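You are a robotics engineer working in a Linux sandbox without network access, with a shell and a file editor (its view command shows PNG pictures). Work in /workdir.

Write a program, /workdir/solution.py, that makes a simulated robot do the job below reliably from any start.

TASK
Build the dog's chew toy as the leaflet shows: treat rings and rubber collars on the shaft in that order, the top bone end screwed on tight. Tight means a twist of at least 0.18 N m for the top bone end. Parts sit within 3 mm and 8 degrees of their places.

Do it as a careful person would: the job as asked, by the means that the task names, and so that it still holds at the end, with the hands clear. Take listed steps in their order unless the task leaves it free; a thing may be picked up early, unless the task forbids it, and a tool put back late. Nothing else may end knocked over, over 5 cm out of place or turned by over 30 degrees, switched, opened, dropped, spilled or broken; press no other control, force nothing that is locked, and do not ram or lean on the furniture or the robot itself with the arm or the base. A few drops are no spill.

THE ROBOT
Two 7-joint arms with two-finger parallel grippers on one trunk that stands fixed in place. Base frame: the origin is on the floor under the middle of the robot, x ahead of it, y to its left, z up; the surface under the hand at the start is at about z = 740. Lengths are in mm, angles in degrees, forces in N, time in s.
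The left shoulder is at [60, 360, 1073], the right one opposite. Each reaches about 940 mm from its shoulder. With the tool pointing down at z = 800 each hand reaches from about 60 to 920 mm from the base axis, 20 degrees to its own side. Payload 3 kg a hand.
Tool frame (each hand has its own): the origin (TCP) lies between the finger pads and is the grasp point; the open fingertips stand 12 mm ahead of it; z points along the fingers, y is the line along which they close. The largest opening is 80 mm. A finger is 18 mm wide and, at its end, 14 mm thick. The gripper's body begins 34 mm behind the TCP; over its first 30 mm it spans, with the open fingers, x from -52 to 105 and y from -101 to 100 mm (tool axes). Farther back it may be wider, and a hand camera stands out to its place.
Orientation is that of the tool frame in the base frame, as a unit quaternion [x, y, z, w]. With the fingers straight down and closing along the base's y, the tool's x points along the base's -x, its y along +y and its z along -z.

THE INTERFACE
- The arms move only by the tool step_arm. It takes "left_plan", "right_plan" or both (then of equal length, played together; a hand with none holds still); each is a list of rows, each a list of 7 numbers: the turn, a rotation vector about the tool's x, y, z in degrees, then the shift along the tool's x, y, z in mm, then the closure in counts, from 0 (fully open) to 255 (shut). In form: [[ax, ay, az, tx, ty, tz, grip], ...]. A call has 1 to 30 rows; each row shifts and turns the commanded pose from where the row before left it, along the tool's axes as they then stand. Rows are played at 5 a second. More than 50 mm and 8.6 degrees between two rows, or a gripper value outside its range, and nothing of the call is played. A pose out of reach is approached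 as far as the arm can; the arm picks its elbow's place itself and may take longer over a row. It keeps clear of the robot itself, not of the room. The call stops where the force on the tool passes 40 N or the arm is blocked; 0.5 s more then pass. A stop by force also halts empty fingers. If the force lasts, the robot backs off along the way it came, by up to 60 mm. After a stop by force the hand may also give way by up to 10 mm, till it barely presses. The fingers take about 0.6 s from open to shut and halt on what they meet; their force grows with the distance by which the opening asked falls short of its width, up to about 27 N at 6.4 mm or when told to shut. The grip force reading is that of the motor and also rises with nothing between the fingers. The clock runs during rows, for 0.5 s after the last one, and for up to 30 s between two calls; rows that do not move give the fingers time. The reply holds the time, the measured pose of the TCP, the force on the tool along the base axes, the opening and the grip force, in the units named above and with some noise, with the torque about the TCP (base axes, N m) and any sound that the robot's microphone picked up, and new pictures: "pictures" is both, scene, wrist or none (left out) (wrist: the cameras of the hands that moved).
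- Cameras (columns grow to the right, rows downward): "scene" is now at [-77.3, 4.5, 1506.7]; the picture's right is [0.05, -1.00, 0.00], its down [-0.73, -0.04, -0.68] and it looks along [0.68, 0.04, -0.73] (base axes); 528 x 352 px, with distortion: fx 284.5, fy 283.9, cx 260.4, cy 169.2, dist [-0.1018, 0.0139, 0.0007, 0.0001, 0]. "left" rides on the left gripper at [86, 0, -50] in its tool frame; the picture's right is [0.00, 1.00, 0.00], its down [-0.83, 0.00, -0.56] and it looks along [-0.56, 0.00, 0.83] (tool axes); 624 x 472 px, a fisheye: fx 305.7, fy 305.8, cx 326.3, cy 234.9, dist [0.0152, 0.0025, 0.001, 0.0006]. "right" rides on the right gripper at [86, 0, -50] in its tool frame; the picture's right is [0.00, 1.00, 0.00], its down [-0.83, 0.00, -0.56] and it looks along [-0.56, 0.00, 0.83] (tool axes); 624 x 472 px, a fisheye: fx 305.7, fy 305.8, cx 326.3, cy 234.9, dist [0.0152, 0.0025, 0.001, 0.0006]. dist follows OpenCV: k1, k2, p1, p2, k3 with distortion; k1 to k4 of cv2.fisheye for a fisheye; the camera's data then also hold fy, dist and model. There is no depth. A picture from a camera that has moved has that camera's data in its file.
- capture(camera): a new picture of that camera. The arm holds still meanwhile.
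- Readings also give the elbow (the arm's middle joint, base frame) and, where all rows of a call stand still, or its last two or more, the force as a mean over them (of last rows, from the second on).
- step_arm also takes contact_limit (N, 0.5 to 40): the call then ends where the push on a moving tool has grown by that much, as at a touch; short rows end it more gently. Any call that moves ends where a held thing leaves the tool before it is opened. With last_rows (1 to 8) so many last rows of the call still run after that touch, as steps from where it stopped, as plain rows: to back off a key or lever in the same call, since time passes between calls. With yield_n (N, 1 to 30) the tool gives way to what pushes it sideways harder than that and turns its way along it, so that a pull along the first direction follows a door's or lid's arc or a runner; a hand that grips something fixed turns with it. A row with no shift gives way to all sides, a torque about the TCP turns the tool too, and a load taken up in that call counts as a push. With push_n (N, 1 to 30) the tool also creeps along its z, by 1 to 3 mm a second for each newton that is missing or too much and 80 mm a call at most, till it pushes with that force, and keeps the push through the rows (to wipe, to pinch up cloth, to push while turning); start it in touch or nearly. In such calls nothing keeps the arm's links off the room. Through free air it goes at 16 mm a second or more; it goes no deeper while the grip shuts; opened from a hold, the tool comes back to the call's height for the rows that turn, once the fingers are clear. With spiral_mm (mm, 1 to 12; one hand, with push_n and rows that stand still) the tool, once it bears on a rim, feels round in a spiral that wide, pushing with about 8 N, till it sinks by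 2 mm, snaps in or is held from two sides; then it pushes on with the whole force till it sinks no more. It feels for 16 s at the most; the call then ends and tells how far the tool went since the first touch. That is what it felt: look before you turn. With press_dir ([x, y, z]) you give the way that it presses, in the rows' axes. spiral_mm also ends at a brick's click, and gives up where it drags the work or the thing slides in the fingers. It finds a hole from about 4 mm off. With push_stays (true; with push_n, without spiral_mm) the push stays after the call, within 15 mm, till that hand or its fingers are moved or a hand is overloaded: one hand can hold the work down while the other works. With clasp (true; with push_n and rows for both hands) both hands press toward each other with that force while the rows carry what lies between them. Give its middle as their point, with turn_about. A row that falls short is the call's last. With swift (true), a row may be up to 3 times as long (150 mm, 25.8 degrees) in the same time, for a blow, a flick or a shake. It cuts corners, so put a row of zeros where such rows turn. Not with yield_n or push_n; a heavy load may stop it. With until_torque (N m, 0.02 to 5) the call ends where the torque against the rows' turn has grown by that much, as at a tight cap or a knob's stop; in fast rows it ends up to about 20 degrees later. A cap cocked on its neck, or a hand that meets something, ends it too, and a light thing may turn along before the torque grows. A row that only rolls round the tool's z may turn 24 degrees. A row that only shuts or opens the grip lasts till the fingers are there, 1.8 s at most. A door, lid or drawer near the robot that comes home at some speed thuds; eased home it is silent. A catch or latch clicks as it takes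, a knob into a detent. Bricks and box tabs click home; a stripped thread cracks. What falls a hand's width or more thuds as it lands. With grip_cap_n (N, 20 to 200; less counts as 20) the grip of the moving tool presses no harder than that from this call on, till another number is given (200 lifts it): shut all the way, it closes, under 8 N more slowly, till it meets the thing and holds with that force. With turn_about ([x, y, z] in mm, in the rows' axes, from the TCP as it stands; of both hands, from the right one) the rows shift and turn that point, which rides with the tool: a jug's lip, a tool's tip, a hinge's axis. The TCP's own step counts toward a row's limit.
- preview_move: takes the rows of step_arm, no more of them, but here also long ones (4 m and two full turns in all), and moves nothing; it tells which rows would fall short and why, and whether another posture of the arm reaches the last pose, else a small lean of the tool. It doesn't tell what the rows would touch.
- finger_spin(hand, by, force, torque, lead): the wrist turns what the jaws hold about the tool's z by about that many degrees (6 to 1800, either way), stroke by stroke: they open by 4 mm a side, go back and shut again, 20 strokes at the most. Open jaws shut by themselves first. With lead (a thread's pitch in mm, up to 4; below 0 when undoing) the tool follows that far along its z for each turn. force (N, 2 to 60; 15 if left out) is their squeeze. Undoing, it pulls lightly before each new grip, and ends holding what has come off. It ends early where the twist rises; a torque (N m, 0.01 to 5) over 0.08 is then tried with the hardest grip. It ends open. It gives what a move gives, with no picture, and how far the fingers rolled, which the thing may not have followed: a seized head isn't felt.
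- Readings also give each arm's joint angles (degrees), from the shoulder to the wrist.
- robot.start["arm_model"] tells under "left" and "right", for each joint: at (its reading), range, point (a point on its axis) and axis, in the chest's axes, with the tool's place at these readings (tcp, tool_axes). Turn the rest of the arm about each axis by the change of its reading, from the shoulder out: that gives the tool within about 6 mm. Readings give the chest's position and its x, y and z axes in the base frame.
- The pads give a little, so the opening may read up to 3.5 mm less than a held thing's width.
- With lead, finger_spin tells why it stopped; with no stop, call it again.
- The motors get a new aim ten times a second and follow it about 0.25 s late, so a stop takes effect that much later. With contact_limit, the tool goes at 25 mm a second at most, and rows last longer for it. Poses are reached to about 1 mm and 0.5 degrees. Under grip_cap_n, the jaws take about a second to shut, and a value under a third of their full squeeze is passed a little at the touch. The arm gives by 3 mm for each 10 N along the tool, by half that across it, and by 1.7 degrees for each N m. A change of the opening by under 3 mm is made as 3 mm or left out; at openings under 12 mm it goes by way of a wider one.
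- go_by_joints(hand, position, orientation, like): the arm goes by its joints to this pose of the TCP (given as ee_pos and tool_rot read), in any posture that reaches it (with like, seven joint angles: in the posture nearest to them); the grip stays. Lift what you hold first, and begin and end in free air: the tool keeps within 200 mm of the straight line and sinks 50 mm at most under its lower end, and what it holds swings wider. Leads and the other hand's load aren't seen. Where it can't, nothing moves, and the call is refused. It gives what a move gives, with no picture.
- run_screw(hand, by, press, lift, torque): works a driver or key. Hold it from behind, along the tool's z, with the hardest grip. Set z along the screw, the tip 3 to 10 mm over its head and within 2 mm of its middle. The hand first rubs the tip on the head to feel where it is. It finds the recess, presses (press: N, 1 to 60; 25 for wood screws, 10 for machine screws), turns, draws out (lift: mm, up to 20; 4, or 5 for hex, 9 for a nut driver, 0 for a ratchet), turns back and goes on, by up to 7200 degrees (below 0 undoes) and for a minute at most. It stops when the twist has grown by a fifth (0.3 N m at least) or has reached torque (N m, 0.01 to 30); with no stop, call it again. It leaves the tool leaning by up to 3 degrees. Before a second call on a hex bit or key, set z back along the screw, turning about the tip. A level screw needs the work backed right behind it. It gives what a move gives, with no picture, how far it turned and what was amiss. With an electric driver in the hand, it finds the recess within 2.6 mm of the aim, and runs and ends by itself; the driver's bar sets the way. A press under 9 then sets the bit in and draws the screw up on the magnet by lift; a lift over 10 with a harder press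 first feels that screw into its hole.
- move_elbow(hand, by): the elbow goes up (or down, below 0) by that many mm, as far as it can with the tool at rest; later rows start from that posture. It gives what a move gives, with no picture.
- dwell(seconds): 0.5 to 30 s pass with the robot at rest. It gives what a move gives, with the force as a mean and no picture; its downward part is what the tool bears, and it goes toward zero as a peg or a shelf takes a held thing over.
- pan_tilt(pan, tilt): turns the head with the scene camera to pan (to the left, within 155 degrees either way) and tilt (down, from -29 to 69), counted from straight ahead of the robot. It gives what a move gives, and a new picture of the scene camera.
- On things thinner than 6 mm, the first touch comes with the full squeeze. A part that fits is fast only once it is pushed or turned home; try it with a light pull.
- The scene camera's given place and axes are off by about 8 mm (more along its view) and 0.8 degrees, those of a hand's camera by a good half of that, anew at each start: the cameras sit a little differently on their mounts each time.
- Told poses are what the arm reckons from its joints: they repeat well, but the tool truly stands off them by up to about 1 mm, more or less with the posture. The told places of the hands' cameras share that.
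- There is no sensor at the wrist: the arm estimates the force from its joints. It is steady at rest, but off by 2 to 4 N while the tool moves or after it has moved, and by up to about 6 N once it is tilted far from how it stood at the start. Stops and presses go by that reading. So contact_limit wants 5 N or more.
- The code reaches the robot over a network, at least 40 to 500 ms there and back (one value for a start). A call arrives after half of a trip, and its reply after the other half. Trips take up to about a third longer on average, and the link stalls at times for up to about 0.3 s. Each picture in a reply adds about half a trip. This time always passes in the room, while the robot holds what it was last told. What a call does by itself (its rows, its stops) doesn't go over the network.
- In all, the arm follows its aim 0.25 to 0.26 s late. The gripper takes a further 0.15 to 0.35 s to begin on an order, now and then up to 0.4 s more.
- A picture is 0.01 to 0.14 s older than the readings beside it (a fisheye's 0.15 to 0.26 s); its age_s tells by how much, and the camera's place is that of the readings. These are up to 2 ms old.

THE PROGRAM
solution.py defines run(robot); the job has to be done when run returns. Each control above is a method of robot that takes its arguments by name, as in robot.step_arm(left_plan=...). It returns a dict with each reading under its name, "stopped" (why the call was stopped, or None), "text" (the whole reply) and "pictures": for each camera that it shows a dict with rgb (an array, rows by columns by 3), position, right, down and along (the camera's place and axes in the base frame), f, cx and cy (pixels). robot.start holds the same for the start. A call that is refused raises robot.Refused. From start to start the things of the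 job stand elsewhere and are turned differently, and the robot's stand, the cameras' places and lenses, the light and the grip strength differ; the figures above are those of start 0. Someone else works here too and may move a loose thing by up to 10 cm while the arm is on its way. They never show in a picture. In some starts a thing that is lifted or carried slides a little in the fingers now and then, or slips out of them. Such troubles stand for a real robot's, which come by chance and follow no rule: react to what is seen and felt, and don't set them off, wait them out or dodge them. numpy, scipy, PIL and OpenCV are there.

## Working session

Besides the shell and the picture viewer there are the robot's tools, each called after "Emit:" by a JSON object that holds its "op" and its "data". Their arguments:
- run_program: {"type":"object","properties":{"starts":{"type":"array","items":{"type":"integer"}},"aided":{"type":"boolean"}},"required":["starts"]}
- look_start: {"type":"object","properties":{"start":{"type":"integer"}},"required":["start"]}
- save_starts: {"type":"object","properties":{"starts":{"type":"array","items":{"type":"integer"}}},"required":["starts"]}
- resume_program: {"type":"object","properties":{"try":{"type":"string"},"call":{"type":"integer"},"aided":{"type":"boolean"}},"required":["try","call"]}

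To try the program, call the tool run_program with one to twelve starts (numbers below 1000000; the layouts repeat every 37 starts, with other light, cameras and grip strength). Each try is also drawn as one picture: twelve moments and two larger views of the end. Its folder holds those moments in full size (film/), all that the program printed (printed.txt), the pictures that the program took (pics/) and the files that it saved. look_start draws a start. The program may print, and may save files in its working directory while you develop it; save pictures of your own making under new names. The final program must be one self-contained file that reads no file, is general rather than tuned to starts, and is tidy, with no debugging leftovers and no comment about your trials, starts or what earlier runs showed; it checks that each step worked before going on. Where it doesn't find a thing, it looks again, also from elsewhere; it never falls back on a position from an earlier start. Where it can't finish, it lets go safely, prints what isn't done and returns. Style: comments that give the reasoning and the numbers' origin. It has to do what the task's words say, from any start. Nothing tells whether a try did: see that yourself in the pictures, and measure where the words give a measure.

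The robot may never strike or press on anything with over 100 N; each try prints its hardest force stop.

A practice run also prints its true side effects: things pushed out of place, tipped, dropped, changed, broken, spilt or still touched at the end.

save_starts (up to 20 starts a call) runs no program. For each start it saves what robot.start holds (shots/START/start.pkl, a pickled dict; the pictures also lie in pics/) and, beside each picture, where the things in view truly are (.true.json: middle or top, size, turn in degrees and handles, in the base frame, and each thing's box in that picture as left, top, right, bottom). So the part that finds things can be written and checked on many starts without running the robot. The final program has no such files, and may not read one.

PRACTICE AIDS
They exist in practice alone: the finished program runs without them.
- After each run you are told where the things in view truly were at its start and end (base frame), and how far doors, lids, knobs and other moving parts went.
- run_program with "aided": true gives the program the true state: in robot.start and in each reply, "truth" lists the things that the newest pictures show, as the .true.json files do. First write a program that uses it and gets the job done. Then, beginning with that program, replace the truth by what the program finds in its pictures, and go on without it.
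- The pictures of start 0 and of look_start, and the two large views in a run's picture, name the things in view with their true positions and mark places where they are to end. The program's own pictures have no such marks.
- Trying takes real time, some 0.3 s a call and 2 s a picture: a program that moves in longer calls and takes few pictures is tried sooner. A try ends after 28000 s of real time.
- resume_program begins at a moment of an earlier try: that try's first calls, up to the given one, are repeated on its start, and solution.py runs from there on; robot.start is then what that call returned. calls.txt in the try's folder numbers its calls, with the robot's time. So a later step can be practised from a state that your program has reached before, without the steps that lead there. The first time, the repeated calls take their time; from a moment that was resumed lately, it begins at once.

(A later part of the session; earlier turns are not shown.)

Emit:
{"op": "run_program", "data": {"starts": [1,2,3,4], "aided": true}}

```text
start 1: the program ran to its end; ended at 724 s after 429 calls; force stops 0; side effects: gnaw end is still touched; picture: runs/018_start1/film.png
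truly, at the start (base frame, mm): bone shaft middle [726.0, -245.0, 819.0], turned 80.0 degrees; rawhide ring middle [827.0, -142.0, 756.0], turned 99.0 degrees; blue rubber collar middle [575.0, 245.0, 759.0], turned 162.0 degrees; sweet potato ring middle [871.0, -48.0, 756.0], turned -53.0 degrees; green rubber collar middle [562.0, -93.0, 757.0], turned -173.0 degrees; sweet potato ring middle [626.0, 132.0, 756.0], turned 173.0 degrees; purple rubber collar middle [597.0, 5.0, 759.0], turned -70.0 degrees; rawhide ring middle [726.0, 205.0, 756.0], turned -103.0 degrees; red rubber collar middle [825.0, 121.0, 759.0], turned -112.0 degrees; top bone end middle [788.0, 10.0, 765.0], turned 84.0 degrees; chew toy parts board middle [726.0, -6.0, 746.0], turned -88.0 degrees
truly, at the end (base frame, mm): bone shaft middle [726.0, -244.0, 819.0], turned 71.0 degrees; rawhide ring middle [727.0, -244.0, 782.0], turned 76.0 degrees; sweet potato ring middle [727.0, -244.0, 806.0], turned -64.0 degrees; green rubber collar middle [726.0, -244.0, 818.0], turned -173.0 degrees; sweet potato ring middle [727.0, -244.0, 830.0], turned 134.0 degrees; purple rubber collar middle [726.0, -244.0, 842.0], turned -104.0 degrees; rawhide ring middle [727.0, -244.0, 854.0], turned -160.0 degrees; red rubber collar middle [727.0, -244.0, 866.0], turned -152.0 degrees; top bone end middle [726.0, -244.0, 896.0], turned -86.0 degrees; chew toy parts board middle [726.0, -6.0, 746.0], turned -88.0 degrees; chew toy leaflet middle [1055.0, -155.0, 873.0], turned -92.0 degrees
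truly, parts that move: brown carton front top flap turns from 90 (shut) to 0 (open) degrees: 0 at the start, 0 to 0 on the way, 0 at the end
rawhide ring is on the shaft
blue collar is on the shaft
sweet potato ring is on the shaft
green collar is on the shaft
sweet potato ring is on the shaft
the fingers missed the purple collar
the fingers missed the purple collar
the fingers missed the purple collar
purple collar is on the shaft
rawhide ring is on the shaft
red collar is on the shaft
dev stop
not finished: dev stop

start 2: the program ran to its end; ended at 390 s after 255 calls; force stops 0; side effects: gnaw end is still touched; picture: runs/018_start2/film.png
truly, at the start (base frame, mm): bone shaft middle [635.0, -70.0, 819.0], turned -90.0 degrees; rawhide ring middle [643.0, -284.0, 756.0], turned 28.0 degrees; blue rubber collar middle [547.0, -63.0, 759.0], turned 173.0 degrees; sweet potato ring middle [809.0, 73.0, 756.0], turned 32.0 degrees; green rubber collar middle [627.0, 22.0, 759.0], turned -55.0 degrees; sweet potato ring middle [551.0, -251.0, 756.0], turned 146.0 degrees; purple rubber collar middle [558.0, 144.0, 759.0], turned -177.0 degrees; rawhide ring middle [722.0, 67.0, 756.0], turned 74.0 degrees; red rubber collar middle [718.0, -57.0, 759.0], turned 41.0 degrees; top bone end middle [794.0, -171.0, 765.0], turned -32.0 degrees; chew toy parts board middle [685.0, -70.0, 746.0], turned -90.0 degrees
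truly, at the end (base frame, mm): bone shaft middle [636.0, -71.0, 819.0], turned -94.0 degrees; rawhide ring middle [636.0, -71.0, 854.0], turned 30.0 degrees; sweet potato ring middle [636.0, -70.0, 830.0], turned 30.0 degrees; sweet potato ring middle [637.0, -70.0, 806.0], turned 148.0 degrees; purple rubber collar middle [636.0, -70.0, 842.0], turned -180.0 degrees; rawhide ring middle [637.0, -71.0, 782.0], turned 74.0 degrees; red rubber collar middle [636.0, -71.0, 866.0], turned 51.0 degrees; top bone end middle [636.0, -71.0, 896.0], turned -69.0 degrees; chew toy parts board middle [685.0, -70.0, 746.0], turned -90.0 degrees; chew toy leaflet middle [996.0, -244.0, 873.0], turned -91.0 degrees
rawhide ring is on the shaft
blue collar is on the shaft
sweet potato ring is on the shaft
green collar is on the shaft
sweet potato ring is on the shaft
purple collar is on the shaft
rawhide ring is on the shaft
red collar is on the shaft
dev stop
not finished: dev stop

start 3: the program ran to its end; ended at 573 s after 326 calls; force stops 0; side effects: gnaw end is still touched; picture: runs/018_start3/film.png
truly, at the start (base frame, mm): bone shaft middle [635.0, 30.0, 819.0], turned -90.0 degrees; rawhide ring middle [667.0, -104.0, 756.0], turned -20.0 degrees; blue rubber collar middle [516.0, 222.0, 756.0], turned 132.0 degrees; sweet potato ring middle [701.0, 35.0, 756.0], turned 73.0 degrees; green rubber collar middle [579.0, -234.0, 759.0], turned 114.0 degrees; sweet potato ring middle [527.0, 71.0, 756.0], turned -47.0 degrees; purple rubber collar middle [629.0, 307.0, 759.0], turned -135.0 degrees; rawhide ring middle [787.0, 248.0, 756.0], turned -173.0 degrees; red rubber collar middle [828.0, 28.0, 759.0], turned 33.0 degrees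; top bone end middle [763.0, -77.0, 765.0], turned -170.0 degrees; chew toy parts board middle [685.0, 30.0, 746.0], turned -90.0 degrees; chew toy leaflet middle [996.0, -138.0, 873.0], turned -83.0 degrees
truly, at the end (base frame, mm): bone shaft middle [635.0, 29.0, 819.0], turned -94.0 degrees; rawhide ring middle [636.0, 29.0, 782.0], turned -32.0 degrees; sweet potato ring middle [635.0, 30.0, 806.0], turned 80.0 degrees; green rubber collar middle [636.0, 29.0, 818.0], turned 115.0 degrees; sweet potato ring middle [635.0, 29.0, 830.0], turned 72.0 degrees; purple rubber collar middle [635.0, 29.0, 842.0], turned -149.0 degrees; rawhide ring middle [635.0, 29.0, 854.0], turned 173.0 degrees; red rubber collar middle [635.0, 29.0, 866.0], turned 25.0 degrees; top bone end middle [635.0, 29.0, 896.0], turned 122.0 degrees; chew toy parts board middle [685.0, 30.0, 746.0], turned -90.0 degrees; chew toy leaflet middle [996.0, -138.0, 873.0], turned -83.0 degrees
truly, parts that move: brown carton back top flap turns from 90 (shut) to 0 (open) degrees: 0 at the start, 0 to 0 on the way, 0 at the end; brown carton right top flap turns from 90 (shut) to 0 (open) degrees: -0 at the start, -0 to -0 on the way, -0 at the end
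rawhide ring is on the shaft
blue collar is on the shaft
sweet potato ring is on the shaft
the green collar is not where it was
the fingers missed the green collar
green collar is on the shaft
the sweet potato ring is no longer between the fingers
sweet potato ring is on the shaft
purple collar is on the shaft
rawhide ring is on the shaft
red collar is on the shaft
dev stop
not finished: dev stop

start 4: the program ran to its end; ended at 499 s after 283 calls; force stops 1, the hardest at 40 N; side effects: gnaw end is still touched; picture: runs/018_start4/film.png
truly, at the start (base frame, mm): bone shaft middle [637.0, 114.0, 819.0], turned 4.0 degrees; rawhide ring middle [655.0, -161.0, 756.0], turned 73.0 degrees; blue rubber collar middle [532.0, -99.0, 759.0], turned 26.0 degrees; sweet potato ring middle [646.0, 13.0, 756.0], turned -83.0 degrees; green rubber collar middle [535.0, -6.0, 759.0], turned -143.0 degrees; sweet potato ring middle [590.0, -232.0, 756.0], turned 0.0 degrees; purple rubber collar middle [592.0, 280.0, 759.0], turned -14.0 degrees; rawhide ring middle [796.0, 187.0, 756.0], turned 122.0 degrees; red rubber collar middle [722.0, -79.0, 759.0], turned 177.0 degrees; top bone end middle [741.0, 82.0, 765.0], turned -126.0 degrees; chew toy parts board middle [689.0, 50.0, 746.0], turned -92.0 degrees
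truly, at the end (base frame, mm): bone shaft middle [719.0, 239.0, 819.0], turned -15.0 degrees; rawhide ring middle [719.0, 239.0, 854.0], turned 115.0 degrees; blue rubber collar middle [718.0, 239.0, 795.0], turned 52.0 degrees; sweet potato ring middle [718.0, 239.0, 806.0], turned -145.0 degrees; green rubber collar middle [719.0, 238.0, 818.0], turned 165.0 degrees; sweet potato ring middle [718.0, 239.0, 830.0], turned 50.0 degrees; purple rubber collar middle [718.0, 239.0, 842.0], turned -96.0 degrees; rawhide ring middle [718.0, 239.0, 783.0], turned 49.0 degrees; red rubber collar middle [719.0, 240.0, 866.0], turned -141.0 degrees; top bone end middle [719.0, 240.0, 897.0], turned 170.0 degrees; chew toy parts board middle [689.0, 50.0, 746.0], turned -92.0 degrees; carton leaflet middle [1031.0, 310.0, 873.0], turned 90.0 degrees
rawhide ring is on the shaft
blue collar is on the shaft
the fingers missed the sweet potato ring
sweet potato ring is on the shaft
green collar is on the shaft
sweet potato ring is on the shaft
purple collar is on the shaft
rawhide ring is on the shaft
red collar is on the shaft
the bone shaft is not where it was
not finished: the left arm was stopped: stopped in row 4 (left hand): the force on the tool passed its limit at 40 N (the readings are from after the stop); the commanded pose is now the measured one
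```

```bash
cd /workdir; for d in runs/01[89]* runs/02*; do echo $d; ls -l --time-style=full-iso $d/v001.png $d/log.txt | awk '{print substr($7,1,8),$9}'; done
```

```text
runs/018_start1
21:02:12 runs/018_start1/log.txt
20:43:44 runs/018_start1/v001.png
runs/018_start2
20:55:29 runs/018_start2/log.txt
20:43:43 runs/018_start2/v001.png
runs/018_start3
20:59:15 runs/018_start3/log.txt
20:43:43 runs/018_start3/v001.png
runs/018_start4
21:01:11 runs/018_start4/log.txt
20:43:43 runs/018_start4/v001.png
runs/02*ls: cannot access 'runs/02*/v001.png': No such file or directory
ls: cannot access 'runs/02*/log.txt': No such file or directory
```

```bash
cd /workdir; cat > ev.sh <<'EOF'
#!/bin/sh
# ev.sh run before after : context around setbacks
grep -v "left.travel\|right.travel" $1/log.txt | awk '{ if ($0 ~ /!!/) { m=$0; sub(/.*!!/,"",m); if (m==last) next; last=m } else last=""; print }' | grep -B${2:-12} -A${3:-0} '!!' | cut -c1-${4:-190}
EOF
chmod +x ev.sh; ./ev.sh runs/018_start1 11 | head -60; echo ======; ./ev.sh runs/018_start3 12
```

```text
 312.2 c197      -> True  
 312.2 c197    take right purple@[597.7   4.4 752. ] y-0.0 t0.0 grip(c0 gap56.0 [ 0.   0.  13.5] y30.0 t0.0)
 313.5 c198      right.feel_to [597.7   4.4 775.5] y30.0 t0.0 limit=7
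 315.3 c199        -> False [596.7   4.9 775.7] y29.8 t0.0 F[1.1, 1.5, 0.4] M[-0.16, -0.01, -0.05] gap55.5 gf0.0 q7 28.6 w-49 
 315.3 c199      right.sink_to [597.7   4.4 765.5] y30.0 t0.0
 319.1 c203        ->  [597.5   4.3 765.7] y29.8 t0.0 F[0.8, 2.5, 0.6] M[-0.28, -0.07, 0.07] gap55.5 gf0.1 q7 28.8 w-49 
 319.1 c203      right.set_fingers 39.00
 319.1 c204        STOP stopped in row 3 (right hand): the held thing left the tool; the commanded pose is now the measured one
 320.6 c204        ->  [597.6   4.2 765.7] y29.8 t0.0 F[0.7, 2.5, 0.4] M[-0.27, -0.09, 0.07] gap36.3 gf30.7 q7 28.8 w-49 
 320.6 c204      right.set_fingers 56.00
 322.4 c205        ->  [597.6   4.2 765.7] y29.8 t0.0 F[0.9, 2.4, 0.6] M[-0.26, -0.07, 0.07] gap56.2 gf0.1 q7 28.8 w-49 
 322.4 c205      !! the fingers missed the purple collar
--
 377.6 c224      -> True  
 377.6 c224    take right purple@[597.8   3.6 752. ] y-0.0 t0.0 grip(c0 gap56.0 [ 0.   0.  13.5] y30.0 t0.0)
 378.9 c225      right.feel_to [597.8   3.6 775.5] y30.0 t0.0 limit=7
 380.6 c226        -> False [598.    3.6 775.7] y29.9 t0.1 F[0.1, 2.1, 1.2] M[-0.16, 0.02, -0.08] gap56.2 gf0.0 q7 27.3 w-49 
 380.6 c226      right.sink_to [597.8   3.6 765.5] y30.0 t0.0
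 384.5 c230        ->  [598.2   3.8 765.4] y30.3 t0.3 F[0.3, 1.4, 1.3] M[-0.09, -0.1, 0.06] gap56.2 gf0.1 q7 27.5 w-49 
 384.5 c230      right.set_fingers 39.00
 384.5 c231        STOP stopped in row 3 (right hand): the held thing left the tool; the commanded pose is now the measured one
 385.8 c231        ->  [597.8   3.  765.5] y29.9 t0.1 F[0.1, 1.8, 1.4] M[0.0, 0.01, 0.0] gap36.3 gf30.4 q7 27.5 w-49 
 385.8 c231      right.set_fingers 56.00
 387.6 c232        ->  [597.8   3.  765.5] y29.9 t0.1 F[0.0, 1.5, 1.1] M[-0.02, 0.02, 0.0] gap56.2 gf0.0 q7 27.5 w-49 
 387.6 c232      !! the fingers missed the purple collar
--
 439.5 c251      -> True  
 439.5 c251    take right purple@[597.6   2.7 752. ] y-0.0 t0.0 grip(c0 gap56.0 [ 0.   0.  13.5] y30.0 t0.0)
 440.8 c252      right.feel_to [597.6   2.7 775.5] y30.0 t0.0 limit=7
 442.8 c253        -> False [597.7   3.3 775.4] y30.3 t0.0 F[1.2, 0.8, 0.6] M[0.01, 0.02, 0.0] gap56.2 gf0.1 q7 26.3 w-49 
 442.8 c253      right.sink_to [597.6   2.7 765.5] y30.0 t0.0
 446.6 c257        ->  [597.4   2.1 765.7] y30.1 t0.0 F[1.7, 2.6, 0.8] M[-0.36, 0.22, -0.09] gap56.2 gf0.1 q7 26.5 w-49 
 446.6 c257      right.set_fingers 39.00
 446.6 c258        STOP stopped in row 4 (right hand): the held thing left the tool; the commanded pose is now the measured one
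 448.1 c258        ->  [597.4   2.  765.8] y30.1 t0.0 F[1.5, 2.6, 0.6] M[-0.38, 0.2, -0.1] gap36.1 gf29.7 q7 26.5 w-49 
 448.1 c258      right.set_fingers 56.00
 449.8 c259        ->  [597.5   2.  765.8] y30.1 t0.0 F[1.7, 2.6, 0.8] M[-0.38, 0.21, -0.1] gap56.0 gf0.2 q7 26.5 w-49 
 449.8 c259      !! the fingers missed the purple collar
======
 159.2 c87       ->  [636.   30.1 856.5] y-19.6 t0.5 F[0.2, -0.9, -1.3] M[0.13, 0.08, 0.01] gap66.0 gf0.0 q7 37.5 w55 
 161.0 c89     confirm shaft@[634.9  30.4 752. ] y89.8 t0.0 v15 [rawhide@[634.9  30.4 778. ] y89.8 t0.0, blue@[634.9  30.4 787. ] y89.8 t0.0, potato@[634.9  30.4 802. ] y89.8 t0.0]
 161.0 c89       fit [shaft@[634.7  30.2 752. ] y89.8 t0.0] [v15] [0.91]
 161.0 c89       ->  shaft@[634.7  30.2 752. ] y89.8 t0.0 err[-0.4  0.2 -0. ] yaw-0.2 
 161.0 c89     is_seated shaft@[634.7  30.2 752. ] y89.8 t0.0 2 [v15]
 161.0 c89       fit [potato@[634.6  30.4 802.1] y89.8 t0.2] [v15] [0.77]
 161.0 c89       -> True  
 161.0 c89   fetch green
 161.0 c89     approach right green@[ 579.  -233.5  752. ] y0.0 t0.0 grip(c0 gap56.0 [ 0.   0.  13.5] y10.0 t0.0)
 169.0 c94       confirm green@[ 579.  -233.5  752. ] y0.0 t0.0 v16 [12]
 169.0 c94         fit [green@[ 577.2 -233.6  752. ] y-0.0 t0.0] [v16] [0.19]
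 169.0 c94         fit [green@[ 576.7 -232.9  752. ] y-0.0 t0.0] [v16] [0.19]
 169.0 c94         !! the green collar is not where it was
--
 223.8 c113        ->  green@[ 623.5 -219.4  752. ] y0.0 t0.0 err[0.5 0.6 0.5] 
 223.8 c113      -> True  
 223.8 c113    take right green@[ 623.5 -219.4  752. ] y0.0 t0.0 grip(c0 gap56.0 [ 0.   0.  13.5] y10.0 t0.0)
 225.2 c114      right.feel_to [ 623.5 -219.4  775.5] y10.0 t0.0 limit=7
 227.0 c115        -> False [ 624.1 -219.8  776.4] y10.3 t0.0 F[0.4, -0.3, 0.8] M[-0.06, -0.09, 0.15] gap56.4 gf0.0 q7 7.6 w-49 
 227.0 c115      right.sink_to [ 623.5 -219.4  765.5] y10.0 t0.0
 231.1 c119        ->  [ 623.3 -218.7  765.1] y10.3 t0.0 F[-0.1, 0.8, 0.3] M[-0.12, -0.17, 0.1] gap56.4 gf0.1 q7 7.9 w-49 
 231.1 c119      right.set_fingers 39.00
 231.1 c120        STOP stopped in row 3 (right hand): the held thing left the tool; the commanded pose is now the measured one
 232.6 c120        ->  [ 623.3 -218.7  765.1] y10.3 t0.0 F[-0.2, 0.7, 0.1] M[-0.1, -0.18, 0.1] gap37.8 gf18.2 q7 7.9 w-49 
 232.6 c120      right.set_fingers 56.00
 234.6 c121        ->  [ 623.3 -218.7  765.1] y10.3 t0.0 F[-0.3, 0.7, 0.2] M[-0.09, -0.19, 0.11] gap55.5 gf0.0 q7 7.9 w-49 
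 234.6 c121      !! the fingers missed the green collar
--
 325.2 c166      left.feel_to [527.2  71.1 775.5] y-30.0 t0.0 limit=7
 327.3 c167        -> False [527.7  70.5 775.5] y-30.1 t0.2 F[-0.9, -1.6, -1.2] M[0.14, -0.2, -0.16] gap63.0 gf0.0 q7 -30.0 w47 
 327.3 c167      left.sink_to [527.2  71.1 765.5] y-30.0 t0.0
 331.3 c171        ->  [527.1  71.3 765.9] y-29.7 t0.6 F[-1.3, -1.4, 0.2] M[0.22, -0.3, -0.09] gap63.0 gf0.1 q7 -30.9 w47 
 331.3 c171      left.set_fingers 0.00
 333.5 c172        ->  [527.   71.3 765.9] y-29.7 t0.6 F[-1.1, -1.4, 0.3] M[0.22, -0.29, -0.09] gap48.0 gf21.7 q7 -30.9 w47 
 333.5 c172      ->  [527.   71.3 765.9] y-29.7 t0.6 F[-1.1, -1.4, 0.3] M[0.22, -0.29, -0.09] gap48.0 gf21.7 q7 -30.9 w47 
 333.5 c172    -> left  
 333.5 c172  thread left
 333.5 c172    aim left [634.5  30.5 946. ] y-19.8 t0.0
 335.3 c174        STOP stopped in row 3 (left hand): the held thing left the tool; the commanded pose is now the measured one
 335.3 c174        TEXT heard: thud
 336.9 c174        !! the sweet potato ring is no longer between the fingers
```

```bash
cd /workdir; ./ev.sh runs/018_start4 14 3;  grep -A14 "^.\{13\}  *locate" runs/018_start4/log.txt | tail -22 | cut -c1-170
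```

```text
 138.6 c68       confirm potato@[646.3  12.5 752. ] y-0.0 t0.0 v13 [11]
 138.6 c68         fit [potato@[646.4  10.9 752. ] y0.0 t0.0] [v13] [0.18]
 138.6 c68         fit [potato@[646.1   8.3 752. ] y0.0 t0.0] [v13] [0.88]
 138.6 c68         ->  potato@[646.1   8.3 752. ] y0.0 t0.0 err[10.1 57.3  0.5] 
 138.6 c68       -> True  
 138.6 c68     take left potato@[646.1   8.3 752. ] y0.0 t0.0 grip(c0 gap64.0 [ 0.   0.  13.5] y-40.0 t0.0)
 140.3 c69       left.feel_to [646.1   8.3 775.5] y-40.0 t0.0 limit=7
 142.4 c70         -> False [646.4   8.2 775.7] y-39.7 t0.1 F[0.7, -0.4, 1.3] M[0.1, 0.21, 0.21] gap63.1 gf0.0 q7 10.6 w36 
 142.4 c70       left.sink_to [646.1   8.3 765.5] y-40.0 t0.0
 146.6 c74         ->  [646.1   8.8 765.7] y-39.6 t0.3 F[0.5, 0.1, 1.5] M[0.16, 0.08, 0.13] gap63.1 gf0.1 q7 11.0 w36 
 146.6 c74       left.set_fingers 0.00
 149.1 c75         ->  [646.2   9.  765.7] y-39.6 t0.3 F[0.4, 0.1, 1.4] M[0.18, 0.07, 0.12] gap0.0 gf21.8 q7 11.0 w36 
 149.1 c75       left.set_fingers 64.00
 151.7 c76         ->  [646.2   9.  765.7] y-39.6 t0.3 F[0.4, 0.1, 1.5] M[0.17, 0.08, 0.11] gap63.8 gf0.0 q7 11.0 w36 
 151.7 c76       !! the fingers missed the sweet potato ring
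 151.7 c76   look_around
 151.7 c76     survey 0
 185.2 c92       -> [6]  
--
 475.8 c274    left.feel_to [638.3 112.5 900.4] y21.0 t1.2 step=1.20 limit=5
 475.8 c275      STOP stopped in row 7 (left hand): the force on the tool changed by as much as was asked; the commanded pose now lies on the row's line, as far along as the tool got
 477.9 c275      -> True [637.9 112.5 902.7] y21.0 t1.2 F[-0.5, -0.5, 1.3] M[0.11, 0.09, -0.03] gap33.6 gf27.7 q7 12.2 w89 
 479.4 c276    twist left 229.20 push_n=6
 486.0 c277      ->  [637.4 113.7 901.8] y151.9 t1.2 F[-1.6, 1.0, 4.9] M[0.11, -0.03, -0.08] gap33.6 gf28.0 q7 -200.7 w-140 
 486.0 c277    twist left -229.20 push_n=3
 492.6 c278      ->  [637.5 112.  902.4] y20.6 t1.2 F[-1.4, -1.1, 2.9] M[-0.14, 0.0, -0.11] gap33.6 gf27.6 q7 9.9 w89 
 492.6 c278    aim left [ 637.9  112.8 1011. ] y20.8 t0.0
 495.2 c281      confirm_hold left v42
 495.2 c281        fit [top@[638.3 112.7 991.9] y20.8 t1.5] [v42] [0.94]
 495.2 c281        ->  [-0.1  0.5 18.5] y-0.0 t1.3 err[ 1.1  0.4 -0.1] yaw-0.2 truetilt1 
 495.2 c281      confirm shaft@[637.9 112.8 752. ] y1.8 t0.0 v42 [9]
 495.2 c281        fit [shaft@[638.2 113.1 752. ] y-1.2 t0.0] [v42] [0.11]
 495.2 c281        fit [shaft@[648.5 115.7 752. ] y-4.8 t0.0] [v42] [0.15]
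 495.2 c281        !! the bone shaft is not where it was
 495.2 c281  set_aside left grip(c0 gap50.0 [ 0.3 -0.4 18.5] y-0.0 t1.3)
 497.4 c283      STOP stopped in row 4 (left hand): the force on the tool passed its limit at 40 N (the readings are from after the stop); the commanded pose is now the measured one
 498.6 c283      !! the left arm was stopped: stopped in row 4 (left hand): the force on the tool passed its limit at 40 N (the readings are from after the stop); the commanded pose is now t
 498.6 c283  END cpu 50.622342355
                    purple@[592.6 280.2 752. ] y-0.0 t0.0 err[0.6 0.2 0.5]
                    red@[722.4 -78.6 752. ] y0.0 t0.0 err[0.4 0.4 0.5]
                    top@[741.   81.7 752. ] y54.0 t0.0 err[ 0.  -0.3 -0. ] yaw0.0 cpu17
  27.9 c14   fetch rawhide
  27.9 c14     approach left rawhide@[796.4 186.9 752. ] y0.0 t0.0 grip(c0 gap64.0 [ 0.   0.  13.5] y-10.0 t0.0)
  27.9 c15       left.travel [796.4 186.9 835.5] y-10.0 t0.0
--
 185.2 c92     locate [6]
 185.2 c92       -> True count 2 
                    shaft@[637.2 114.  752. ] y3.6 t0.0 err[ 0.2 -0.   0. ] yaw-0.4
                    potato@[629.6 -85.6 752. ] y0.0 t0.0 err[0.6 0.4 0.5]
                    potato@[ 590.  -231.3  752. ] y-0.0 t0.0 err[0.  0.7 0.5]
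                    green@[536.4  -6.4 752. ] y0.0 t0.0 err[ 1.4 -0.4  0.5]
                    purple@[592.3 280.4 752. ] y-0.0 t0.0 err[0.3 0.4 0.5]
                    rawhide@[ 655.1 -160.5  752. ] y-0.0 t0.0 err[0.1 0.5 0.5]
                    red@[722.5 -78.6 752. ] y0.0 t0.0 err[0.5 0.4 0.5]
                    top@[741.   81.9 752. ] y54.1 t0.0 err[ 0.  -0.1 -0. ] yaw0.1 cpu17
 185.2 c92   fetch potato
 185.2 c92     approach left potato@[629.6 -85.6 752. ] y0.0 t0.0 grip(c0 gap64.0 [ 0.   0.  13.5] y-40.0 t0.0)
 185.2 c93       left.travel [629.6 -85.6 835.5] y-40.0 t0.0
 206.1 c96       confirm potato@[629.6 -85.6 752. ] y0.0 t0.0 v20 [11]
 206.1 c96         fit [potato@[630.  -86.1 752. ] y-0.0 t0.0] [v20] [0.91]
```

```bash
cd /workdir; for d in runs/017_start0 runs/018*; do echo $d; grep -v "TEXT.*allow" $d/log.txt | grep -A2 "set_fingers 39" | grep -- "->\|STOP" | grep -v "^--" | sed 's/.*gap/gap/; s/.*STOP.*/STOP/; s/ q7.*//' | uniq | tr '\n' ';'; echo; grep -A1 "set_fingers 0.00" $d/log.txt | grep -- "->" | sed 's/.*gap/gap/; s/ q7.*//' | uniq | tr '\n' ';'; echo; done; for d in runs/018*; do echo $d; grep -A22 "start_thread" $d/log.txt | grep -- "->\|twist" | cut -c1-170; done
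```

```text
runs/017_start0
gap40.6 gf4.7;gap40.3 gf3.7;gap40.3 gf4.9;gap40.3 gf3.1;

runs/018_start1
gap40.1 gf4.0;gap39.9 gf5.0;gap40.1 gf5.2;STOP;gap36.3 gf30.7;STOP;gap36.3 gf30.4;STOP;gap36.1 gf29.7;gap40.1 gf3.8;gap40.3 gf6.1;gap40.5 gf5.6;
gap48.1 gf43.8;gap47.7 gf44.3;gap48.6 gf43.9;gap48.8 gf43.8;gap47.5 gf43.9;gap48.8 gf43.9;gap48.8 gf43.6;gap33.4 gf44.3;gap33.4 gf44.1;
runs/018_start2
gap40.5 gf3.6;gap40.5 gf4.1;gap40.5 gf4.4;gap40.2 gf2.9;
gap49.0 gf25.3;gap47.8 gf25.2;gap48.5 gf24.8;gap48.5 gf24.5;gap48.0 gf24.9;gap33.5 gf24.7;
runs/018_start3
gap39.9 gf2.1;STOP;gap37.8 gf18.2;gap39.9 gf2.4;gap40.8 gf3.3;gap40.5 gf3.2;gap40.5 gf3.8;
gap48.6 gf22.1;gap48.0 gf21.5;gap48.0 gf21.7;gap49.2 gf22.3;gap48.0 gf21.6;gap33.6 gf22.6;
runs/018_start4
gap40.5 gf4.7;gap39.8 gf2.5;gap40.2 gf5.5;gap40.4 gf4.9;
gap48.1 gf28.0;gap0.0 gf21.8;gap48.9 gf27.8;gap48.3 gf28.1;gap48.8 gf28.2;gap33.6 gf28.0;
runs/018_start1
 710.1 c422        ->  [-1.4 -0.1 17.7] y-0.1 t0.7 err[ 0.5 -0.4  0.3] yaw-0.1 
 710.1 c422        ->  shaft@[ 726.2 -245.1  752. ] y79.6 t0.0 err[ 0.2 -0.1  0. ] yaw-0.4 
 715.3 c426      ->  [ 726.  -246.2  907.8] y98.4 t0.8 F[0.7, 1.1, -2.1] M[-0.17, 0.03, 0.14] gap33.4 gf44.0 q7 -66.6 w44 
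 717.2 c427      -> True [ 726.7 -246.4  902.2] y98.3 t0.7 F[0.9, 0.2, -0.3] M[-0.11, 0.04, 0.09] gap33.4 gf43.1 q7 -66.2 w44 
 718.6 c428    twist right 183.77 push_n=6
 724.0 c429      ->  [ 726.2 -242.8  900.4] y-85.5 t0.8 F[0.6, 1.0, 4.0] M[-0.27, 0.02, 0.03] gap33.4 gf44.2 q7 101.1 w-141 
runs/018_start2
 376.7 c248        ->  [-0.4  0.3 18.6] y-180.0 t0.6 err[-0.4  0.1 -0. ] yaw0.7 
 376.7 c248        ->  shaft@[635.5 -69.7 752. ] y89.3 t0.0 err[ 0.5  0.4 -0. ] yaw-0.7 
 381.9 c252      ->  [635.6 -70.  907.5] y108.3 t0.8 F[-0.6, 1.0, -1.8] M[-0.13, -0.08, -0.07] gap33.5 gf25.1 q7 -67.7 w37 
 383.7 c253      -> True [636.8 -70.4 902.7] y108.3 t0.8 F[-0.6, 0.7, -1.6] M[-0.2, -0.08, 0.01] gap33.5 gf24.6 q7 -67.6 w37 
 385.1 c254    twist right 176.67 push_n=6
 390.4 c255      ->  [635.7 -70.1 901.2] y-68.3 t1.0 F[1.1, 2.9, 4.1] M[-0.16, 0.26, -0.01] gap33.5 gf25.0 q7 94.7 w-140 
runs/018_start3
 558.5 c319        ->  [ 0.3  0.4 17.7] y-0.4 t0.5 err[-0.6 -0.3 -0. ] yaw-0.0 truetilt1 
 558.5 c319        ->  shaft@[634.8  29.7 752. ] y90.1 t0.0 err[-0.2 -0.3 -0. ] yaw0.1 
 563.9 c323      ->  [635.   30.6 907.6] y108.7 t0.6 F[-0.4, 1.9, 0.5] M[-0.21, -0.1, 0.06] gap33.6 gf22.2 q7 -59.1 w30 
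 566.0 c324      -> True [635.   30.4 903.3] y108.7 t0.5 F[-1.6, 0.8, 1.7] M[-0.1, -0.2, 0.01] gap33.6 gf22.4 q7 -59.1 w30 
 567.4 c325    twist right 169.54 push_n=6
 572.6 c326      ->  [634.9  29.1 901.9] y-61.1 t0.4 F[0.5, 3.1, 5.9] M[-0.18, -0.05, -0.08] gap33.6 gf22.0 q7 96.4 w-140 
runs/018_start4
 445.2 c259        ->  [ 0.2  0.4 18.6] y0.1 t0.4 err[0.7 0.3 0.9] yaw-0.2 
 445.2 c259        ->  shaft@[637.3 113.7 752. ] y3.8 t0.0 err[ 0.4 -0.3 -0. ] yaw-0.2 
 450.9 c263      ->  [637.7 113.6 908.6] y22.8 t0.5 F[-0.3, 0.7, 1.1] M[-0.17, -0.15, 0.16] gap33.6 gf27.5 q7 21.1 w91 
 452.9 c264      -> True [637.2 112.6 902.8] y22.8 t0.7 F[-0.2, 0.7, 1.5] M[0.01, -0.05, 0.17] gap33.6 gf28.3 q7 20.6 w91 
 454.3 c265    twist left 231.05 push_n=6
 461.0 c266      ->  [637.6 114.4 902.1] y151.3 t1.1 F[-0.9, 1.6, 5.5] M[0.38, 0.09, 0.09] gap33.6 gf27.9 q7 -195.2 w-141 
 461.0 c266    twist left -231.05 push_n=3
 467.6 c267      ->  [637.7 114.3 903. ] y22.9 t1.3 F[1.2, -0.2, 3.9] M[0.33, 0.02, 0.03] gap33.6 gf27.4 q7 13.2 w91 
 470.1 c270        ->  [-0.1  0.5 18.4] y0.1 t1.2 err[ 0.3  0.3 -0.1] yaw-0.1 truetilt1 
```

```bash
cd /workdir; for d in runs/018*; do echo $d; grep -A3 "confirm_hold" $d/log.txt | grep -v "confirm " | grep -- "->\|fit" | sed 's/.*fit \[\([a-z]*\)@.*\(\[v[0-9]*\]\) /\1 \2/; s/.*->//' | paste - - | cut -c1-150; done; grep -h "feel_to.*step=1.50" -A2 runs/018*/log.txt | grep -c "True"; grep -h "feel_to.*step=3 " -A2 runs/018*/log.txt | grep "True" | cut -c1-160
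```

```text
runs/018_start1
rawhide [v9][0.76]	  [ 0.2 -0.  12.8] y19.8 t0.4 err[ 0.5 -0.4  0.6] 
blue [v13][0.66]	  [-0.7 -0.1 13.5] y50.0 t0.6 err[ 0.6 -0.5  0.3] truetilt1 
potato [v17][0.86]	  [-0.9 -0.2 13.4] y10.1 t0.3 err[ 1.1 -0.5  0.3] 
green [v20][0.58]	  [ 0.4 -0.1 13.6] y-0.1 t0.1 err[0.6 0.3 0.1] 
potato [v23][0.82]	  [-0.  -0.3 13.9] y40.0 t0.3 err[ 0.9 -0.2  0.8] 
purple [v47][0.66]	  [-0.6  0.  13.5] y30.0 t0.6 err[ 1.2  0.1 -0.2] 
rawhide [v51][0.74]	  [ 0.1  0.  12.5] y49.9 t0.2 err[0.2 0.1 0.9] 
red [v55][0.57]	  [-0.5  0.1 14. ] y40.3 t0.6 err[ 1.4  0.1 -0.3] 
top [v59][0.8]	  [-1.4 -0.1 17.7] y-0.1 t0.7 err[ 0.5 -0.4  0.3] yaw-0.1 
runs/018_start2
rawhide [v8][0.86]	  [-0.1  0.7 13.8] y-19.9 t0.1 err[1.  0.5 0.4] 
blue [v11][0.92]	  [-0.7  0.3 14.6] y30.0 t0.2 err[ 0.9  0.4 -0.5] 
potato [v14][0.87]	  [ 0.4  0.1 12.6] y10.2 t0.4 err[-0.3  0.8  0. ] 
green [v17][0.86]	  [-0.9  0.9 14.2] y-49.8 t0.8 err[0.9 0.6 0.2] 
potato [v21][0.88]	  [-0.5  0.7 13.3] y-19.8 t0.2 err[ 0.7  0.4 -0.2] 
purple [v24][0.85]	  [-0.8  0.8 13.1] y-20.4 t0.8 err[ 1.   0.3 -0.4] truetilt1 
rawhide [v27][0.87]	  [-0.6  0.3 12.4] y10.3 t0.1 err[-0.7  0.2  0.6] 
red [v30][0.83]	  [-0.9  0.8 12.9] y-30.4 t1.2 err[-0.6  0.4 -0.2] truetilt1 
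top [v33][0.87]	  [-0.4  0.3 18.6] y-180.0 t0.6 err[-0.4  0.1 -0. ] yaw0.7 
runs/018_start3
rawhide [v8][0.79]	  [ 0.3  0.4 12.2] y19.9 t0.3 err[-0.6  0.6  0.6] 
blue [v11][0.73]	  [-0.5  0.4 14. ] y0.3 t1.3 err[0.4 0.1 0.1] truetilt1 
potato [v14][0.86]	  [ 0.5  0.1 13.4] y-30.1 t0.2 err[ 0.4 -0.1  0.3] 
green [v31][0.72]	  [-0.4  0.3 13.3] y10.4 t0.6 err[ 0.1  1.  -0.3] 
potato [v41][0.57]	  [-0.1  0.2 13.2] y-30.3 t0.5 err[ 0.1 -0.1  0.8] truetilt180 
purple [v44][0.67]	  [ 0.   0.4 13.4] y-10.0 t0.2 err[0.3 0.  0.2] 
rawhide [v47][0.88]	  [-0.1  0.3 12.8] y-10.3 t0.2 err[-0.2  0.5 -0.3] 
red [v51][0.7]	  [-0.5  0.6 14.2] y-20.3 t0.8 err[0.3 0.2 0.4] 
top [v54][0.93]	  [ 0.3  0.4 17.7] y-0.4 t0.5 err[-0.6 -0.3 -0. ] yaw-0.0 truetilt1 
runs/018_start4
rawhide [v8][0.85]	  [-0.3  0.5 13. ] y-10.0 t0.3 err[ 1.1 -0.7  0.7] 
blue [v11][0.84]	  [-1.3 -0.3 14.2] y30.0 t0.4 err[ 0.8  2.1 -1.5] 
potato [v21][0.83]	  [ 0.1  0.4 13.3] y-40.2 t0.4 err[-0.3 -0.9  0.8] 
green [v24][0.69]	  [-0.4  0.5 13.6] y-39.9 t0.6 err[ 0.4 -1.6  0.1] truetilt1 
potato [v27][0.87]	  [ 0.1 -0.3 14.1] y10.2 t0.4 err[ 0.1  1.3 -1. ] 
purple [v30][0.78]	  [-1.5  0.6 12.8] y-9.9 t0.5 err[ 1.1 -1.9 -0.3] 
rawhide [v33][0.79]	  [-0.1 -0.3 13.9] y19.9 t0.5 err[0.4 0.3 0.1] 
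red [v36][0.85]	  [-0.9 -0.3 14.1] y20.3 t0.8 err[ 0.5  1.  -1.5] 
top [v40][0.96]	  [ 0.2  0.4 18.6] y0.1 t0.4 err[0.7 0.3 0.9] yaw-0.2 
top [v41][0.95]	  [-0.1  0.5 18.4] y0.1 t1.2 err[ 0.3  0.3 -0.1] yaw-0.1 truetilt1 
top [v42][0.94]	  [-0.1  0.5 18.5] y-0.0 t1.3 err[ 1.1  0.4 -0.1] yaw-0.2 truetilt1 
0
 298.4 c159      -> True [637.3 114.8 856.8] y79.3 t0.5 F[2.0, -0.7, 1.0] M[-0.14, 0.27, 0.05] gap48.1 gf27.7 q7 -24.2 w-5 
```

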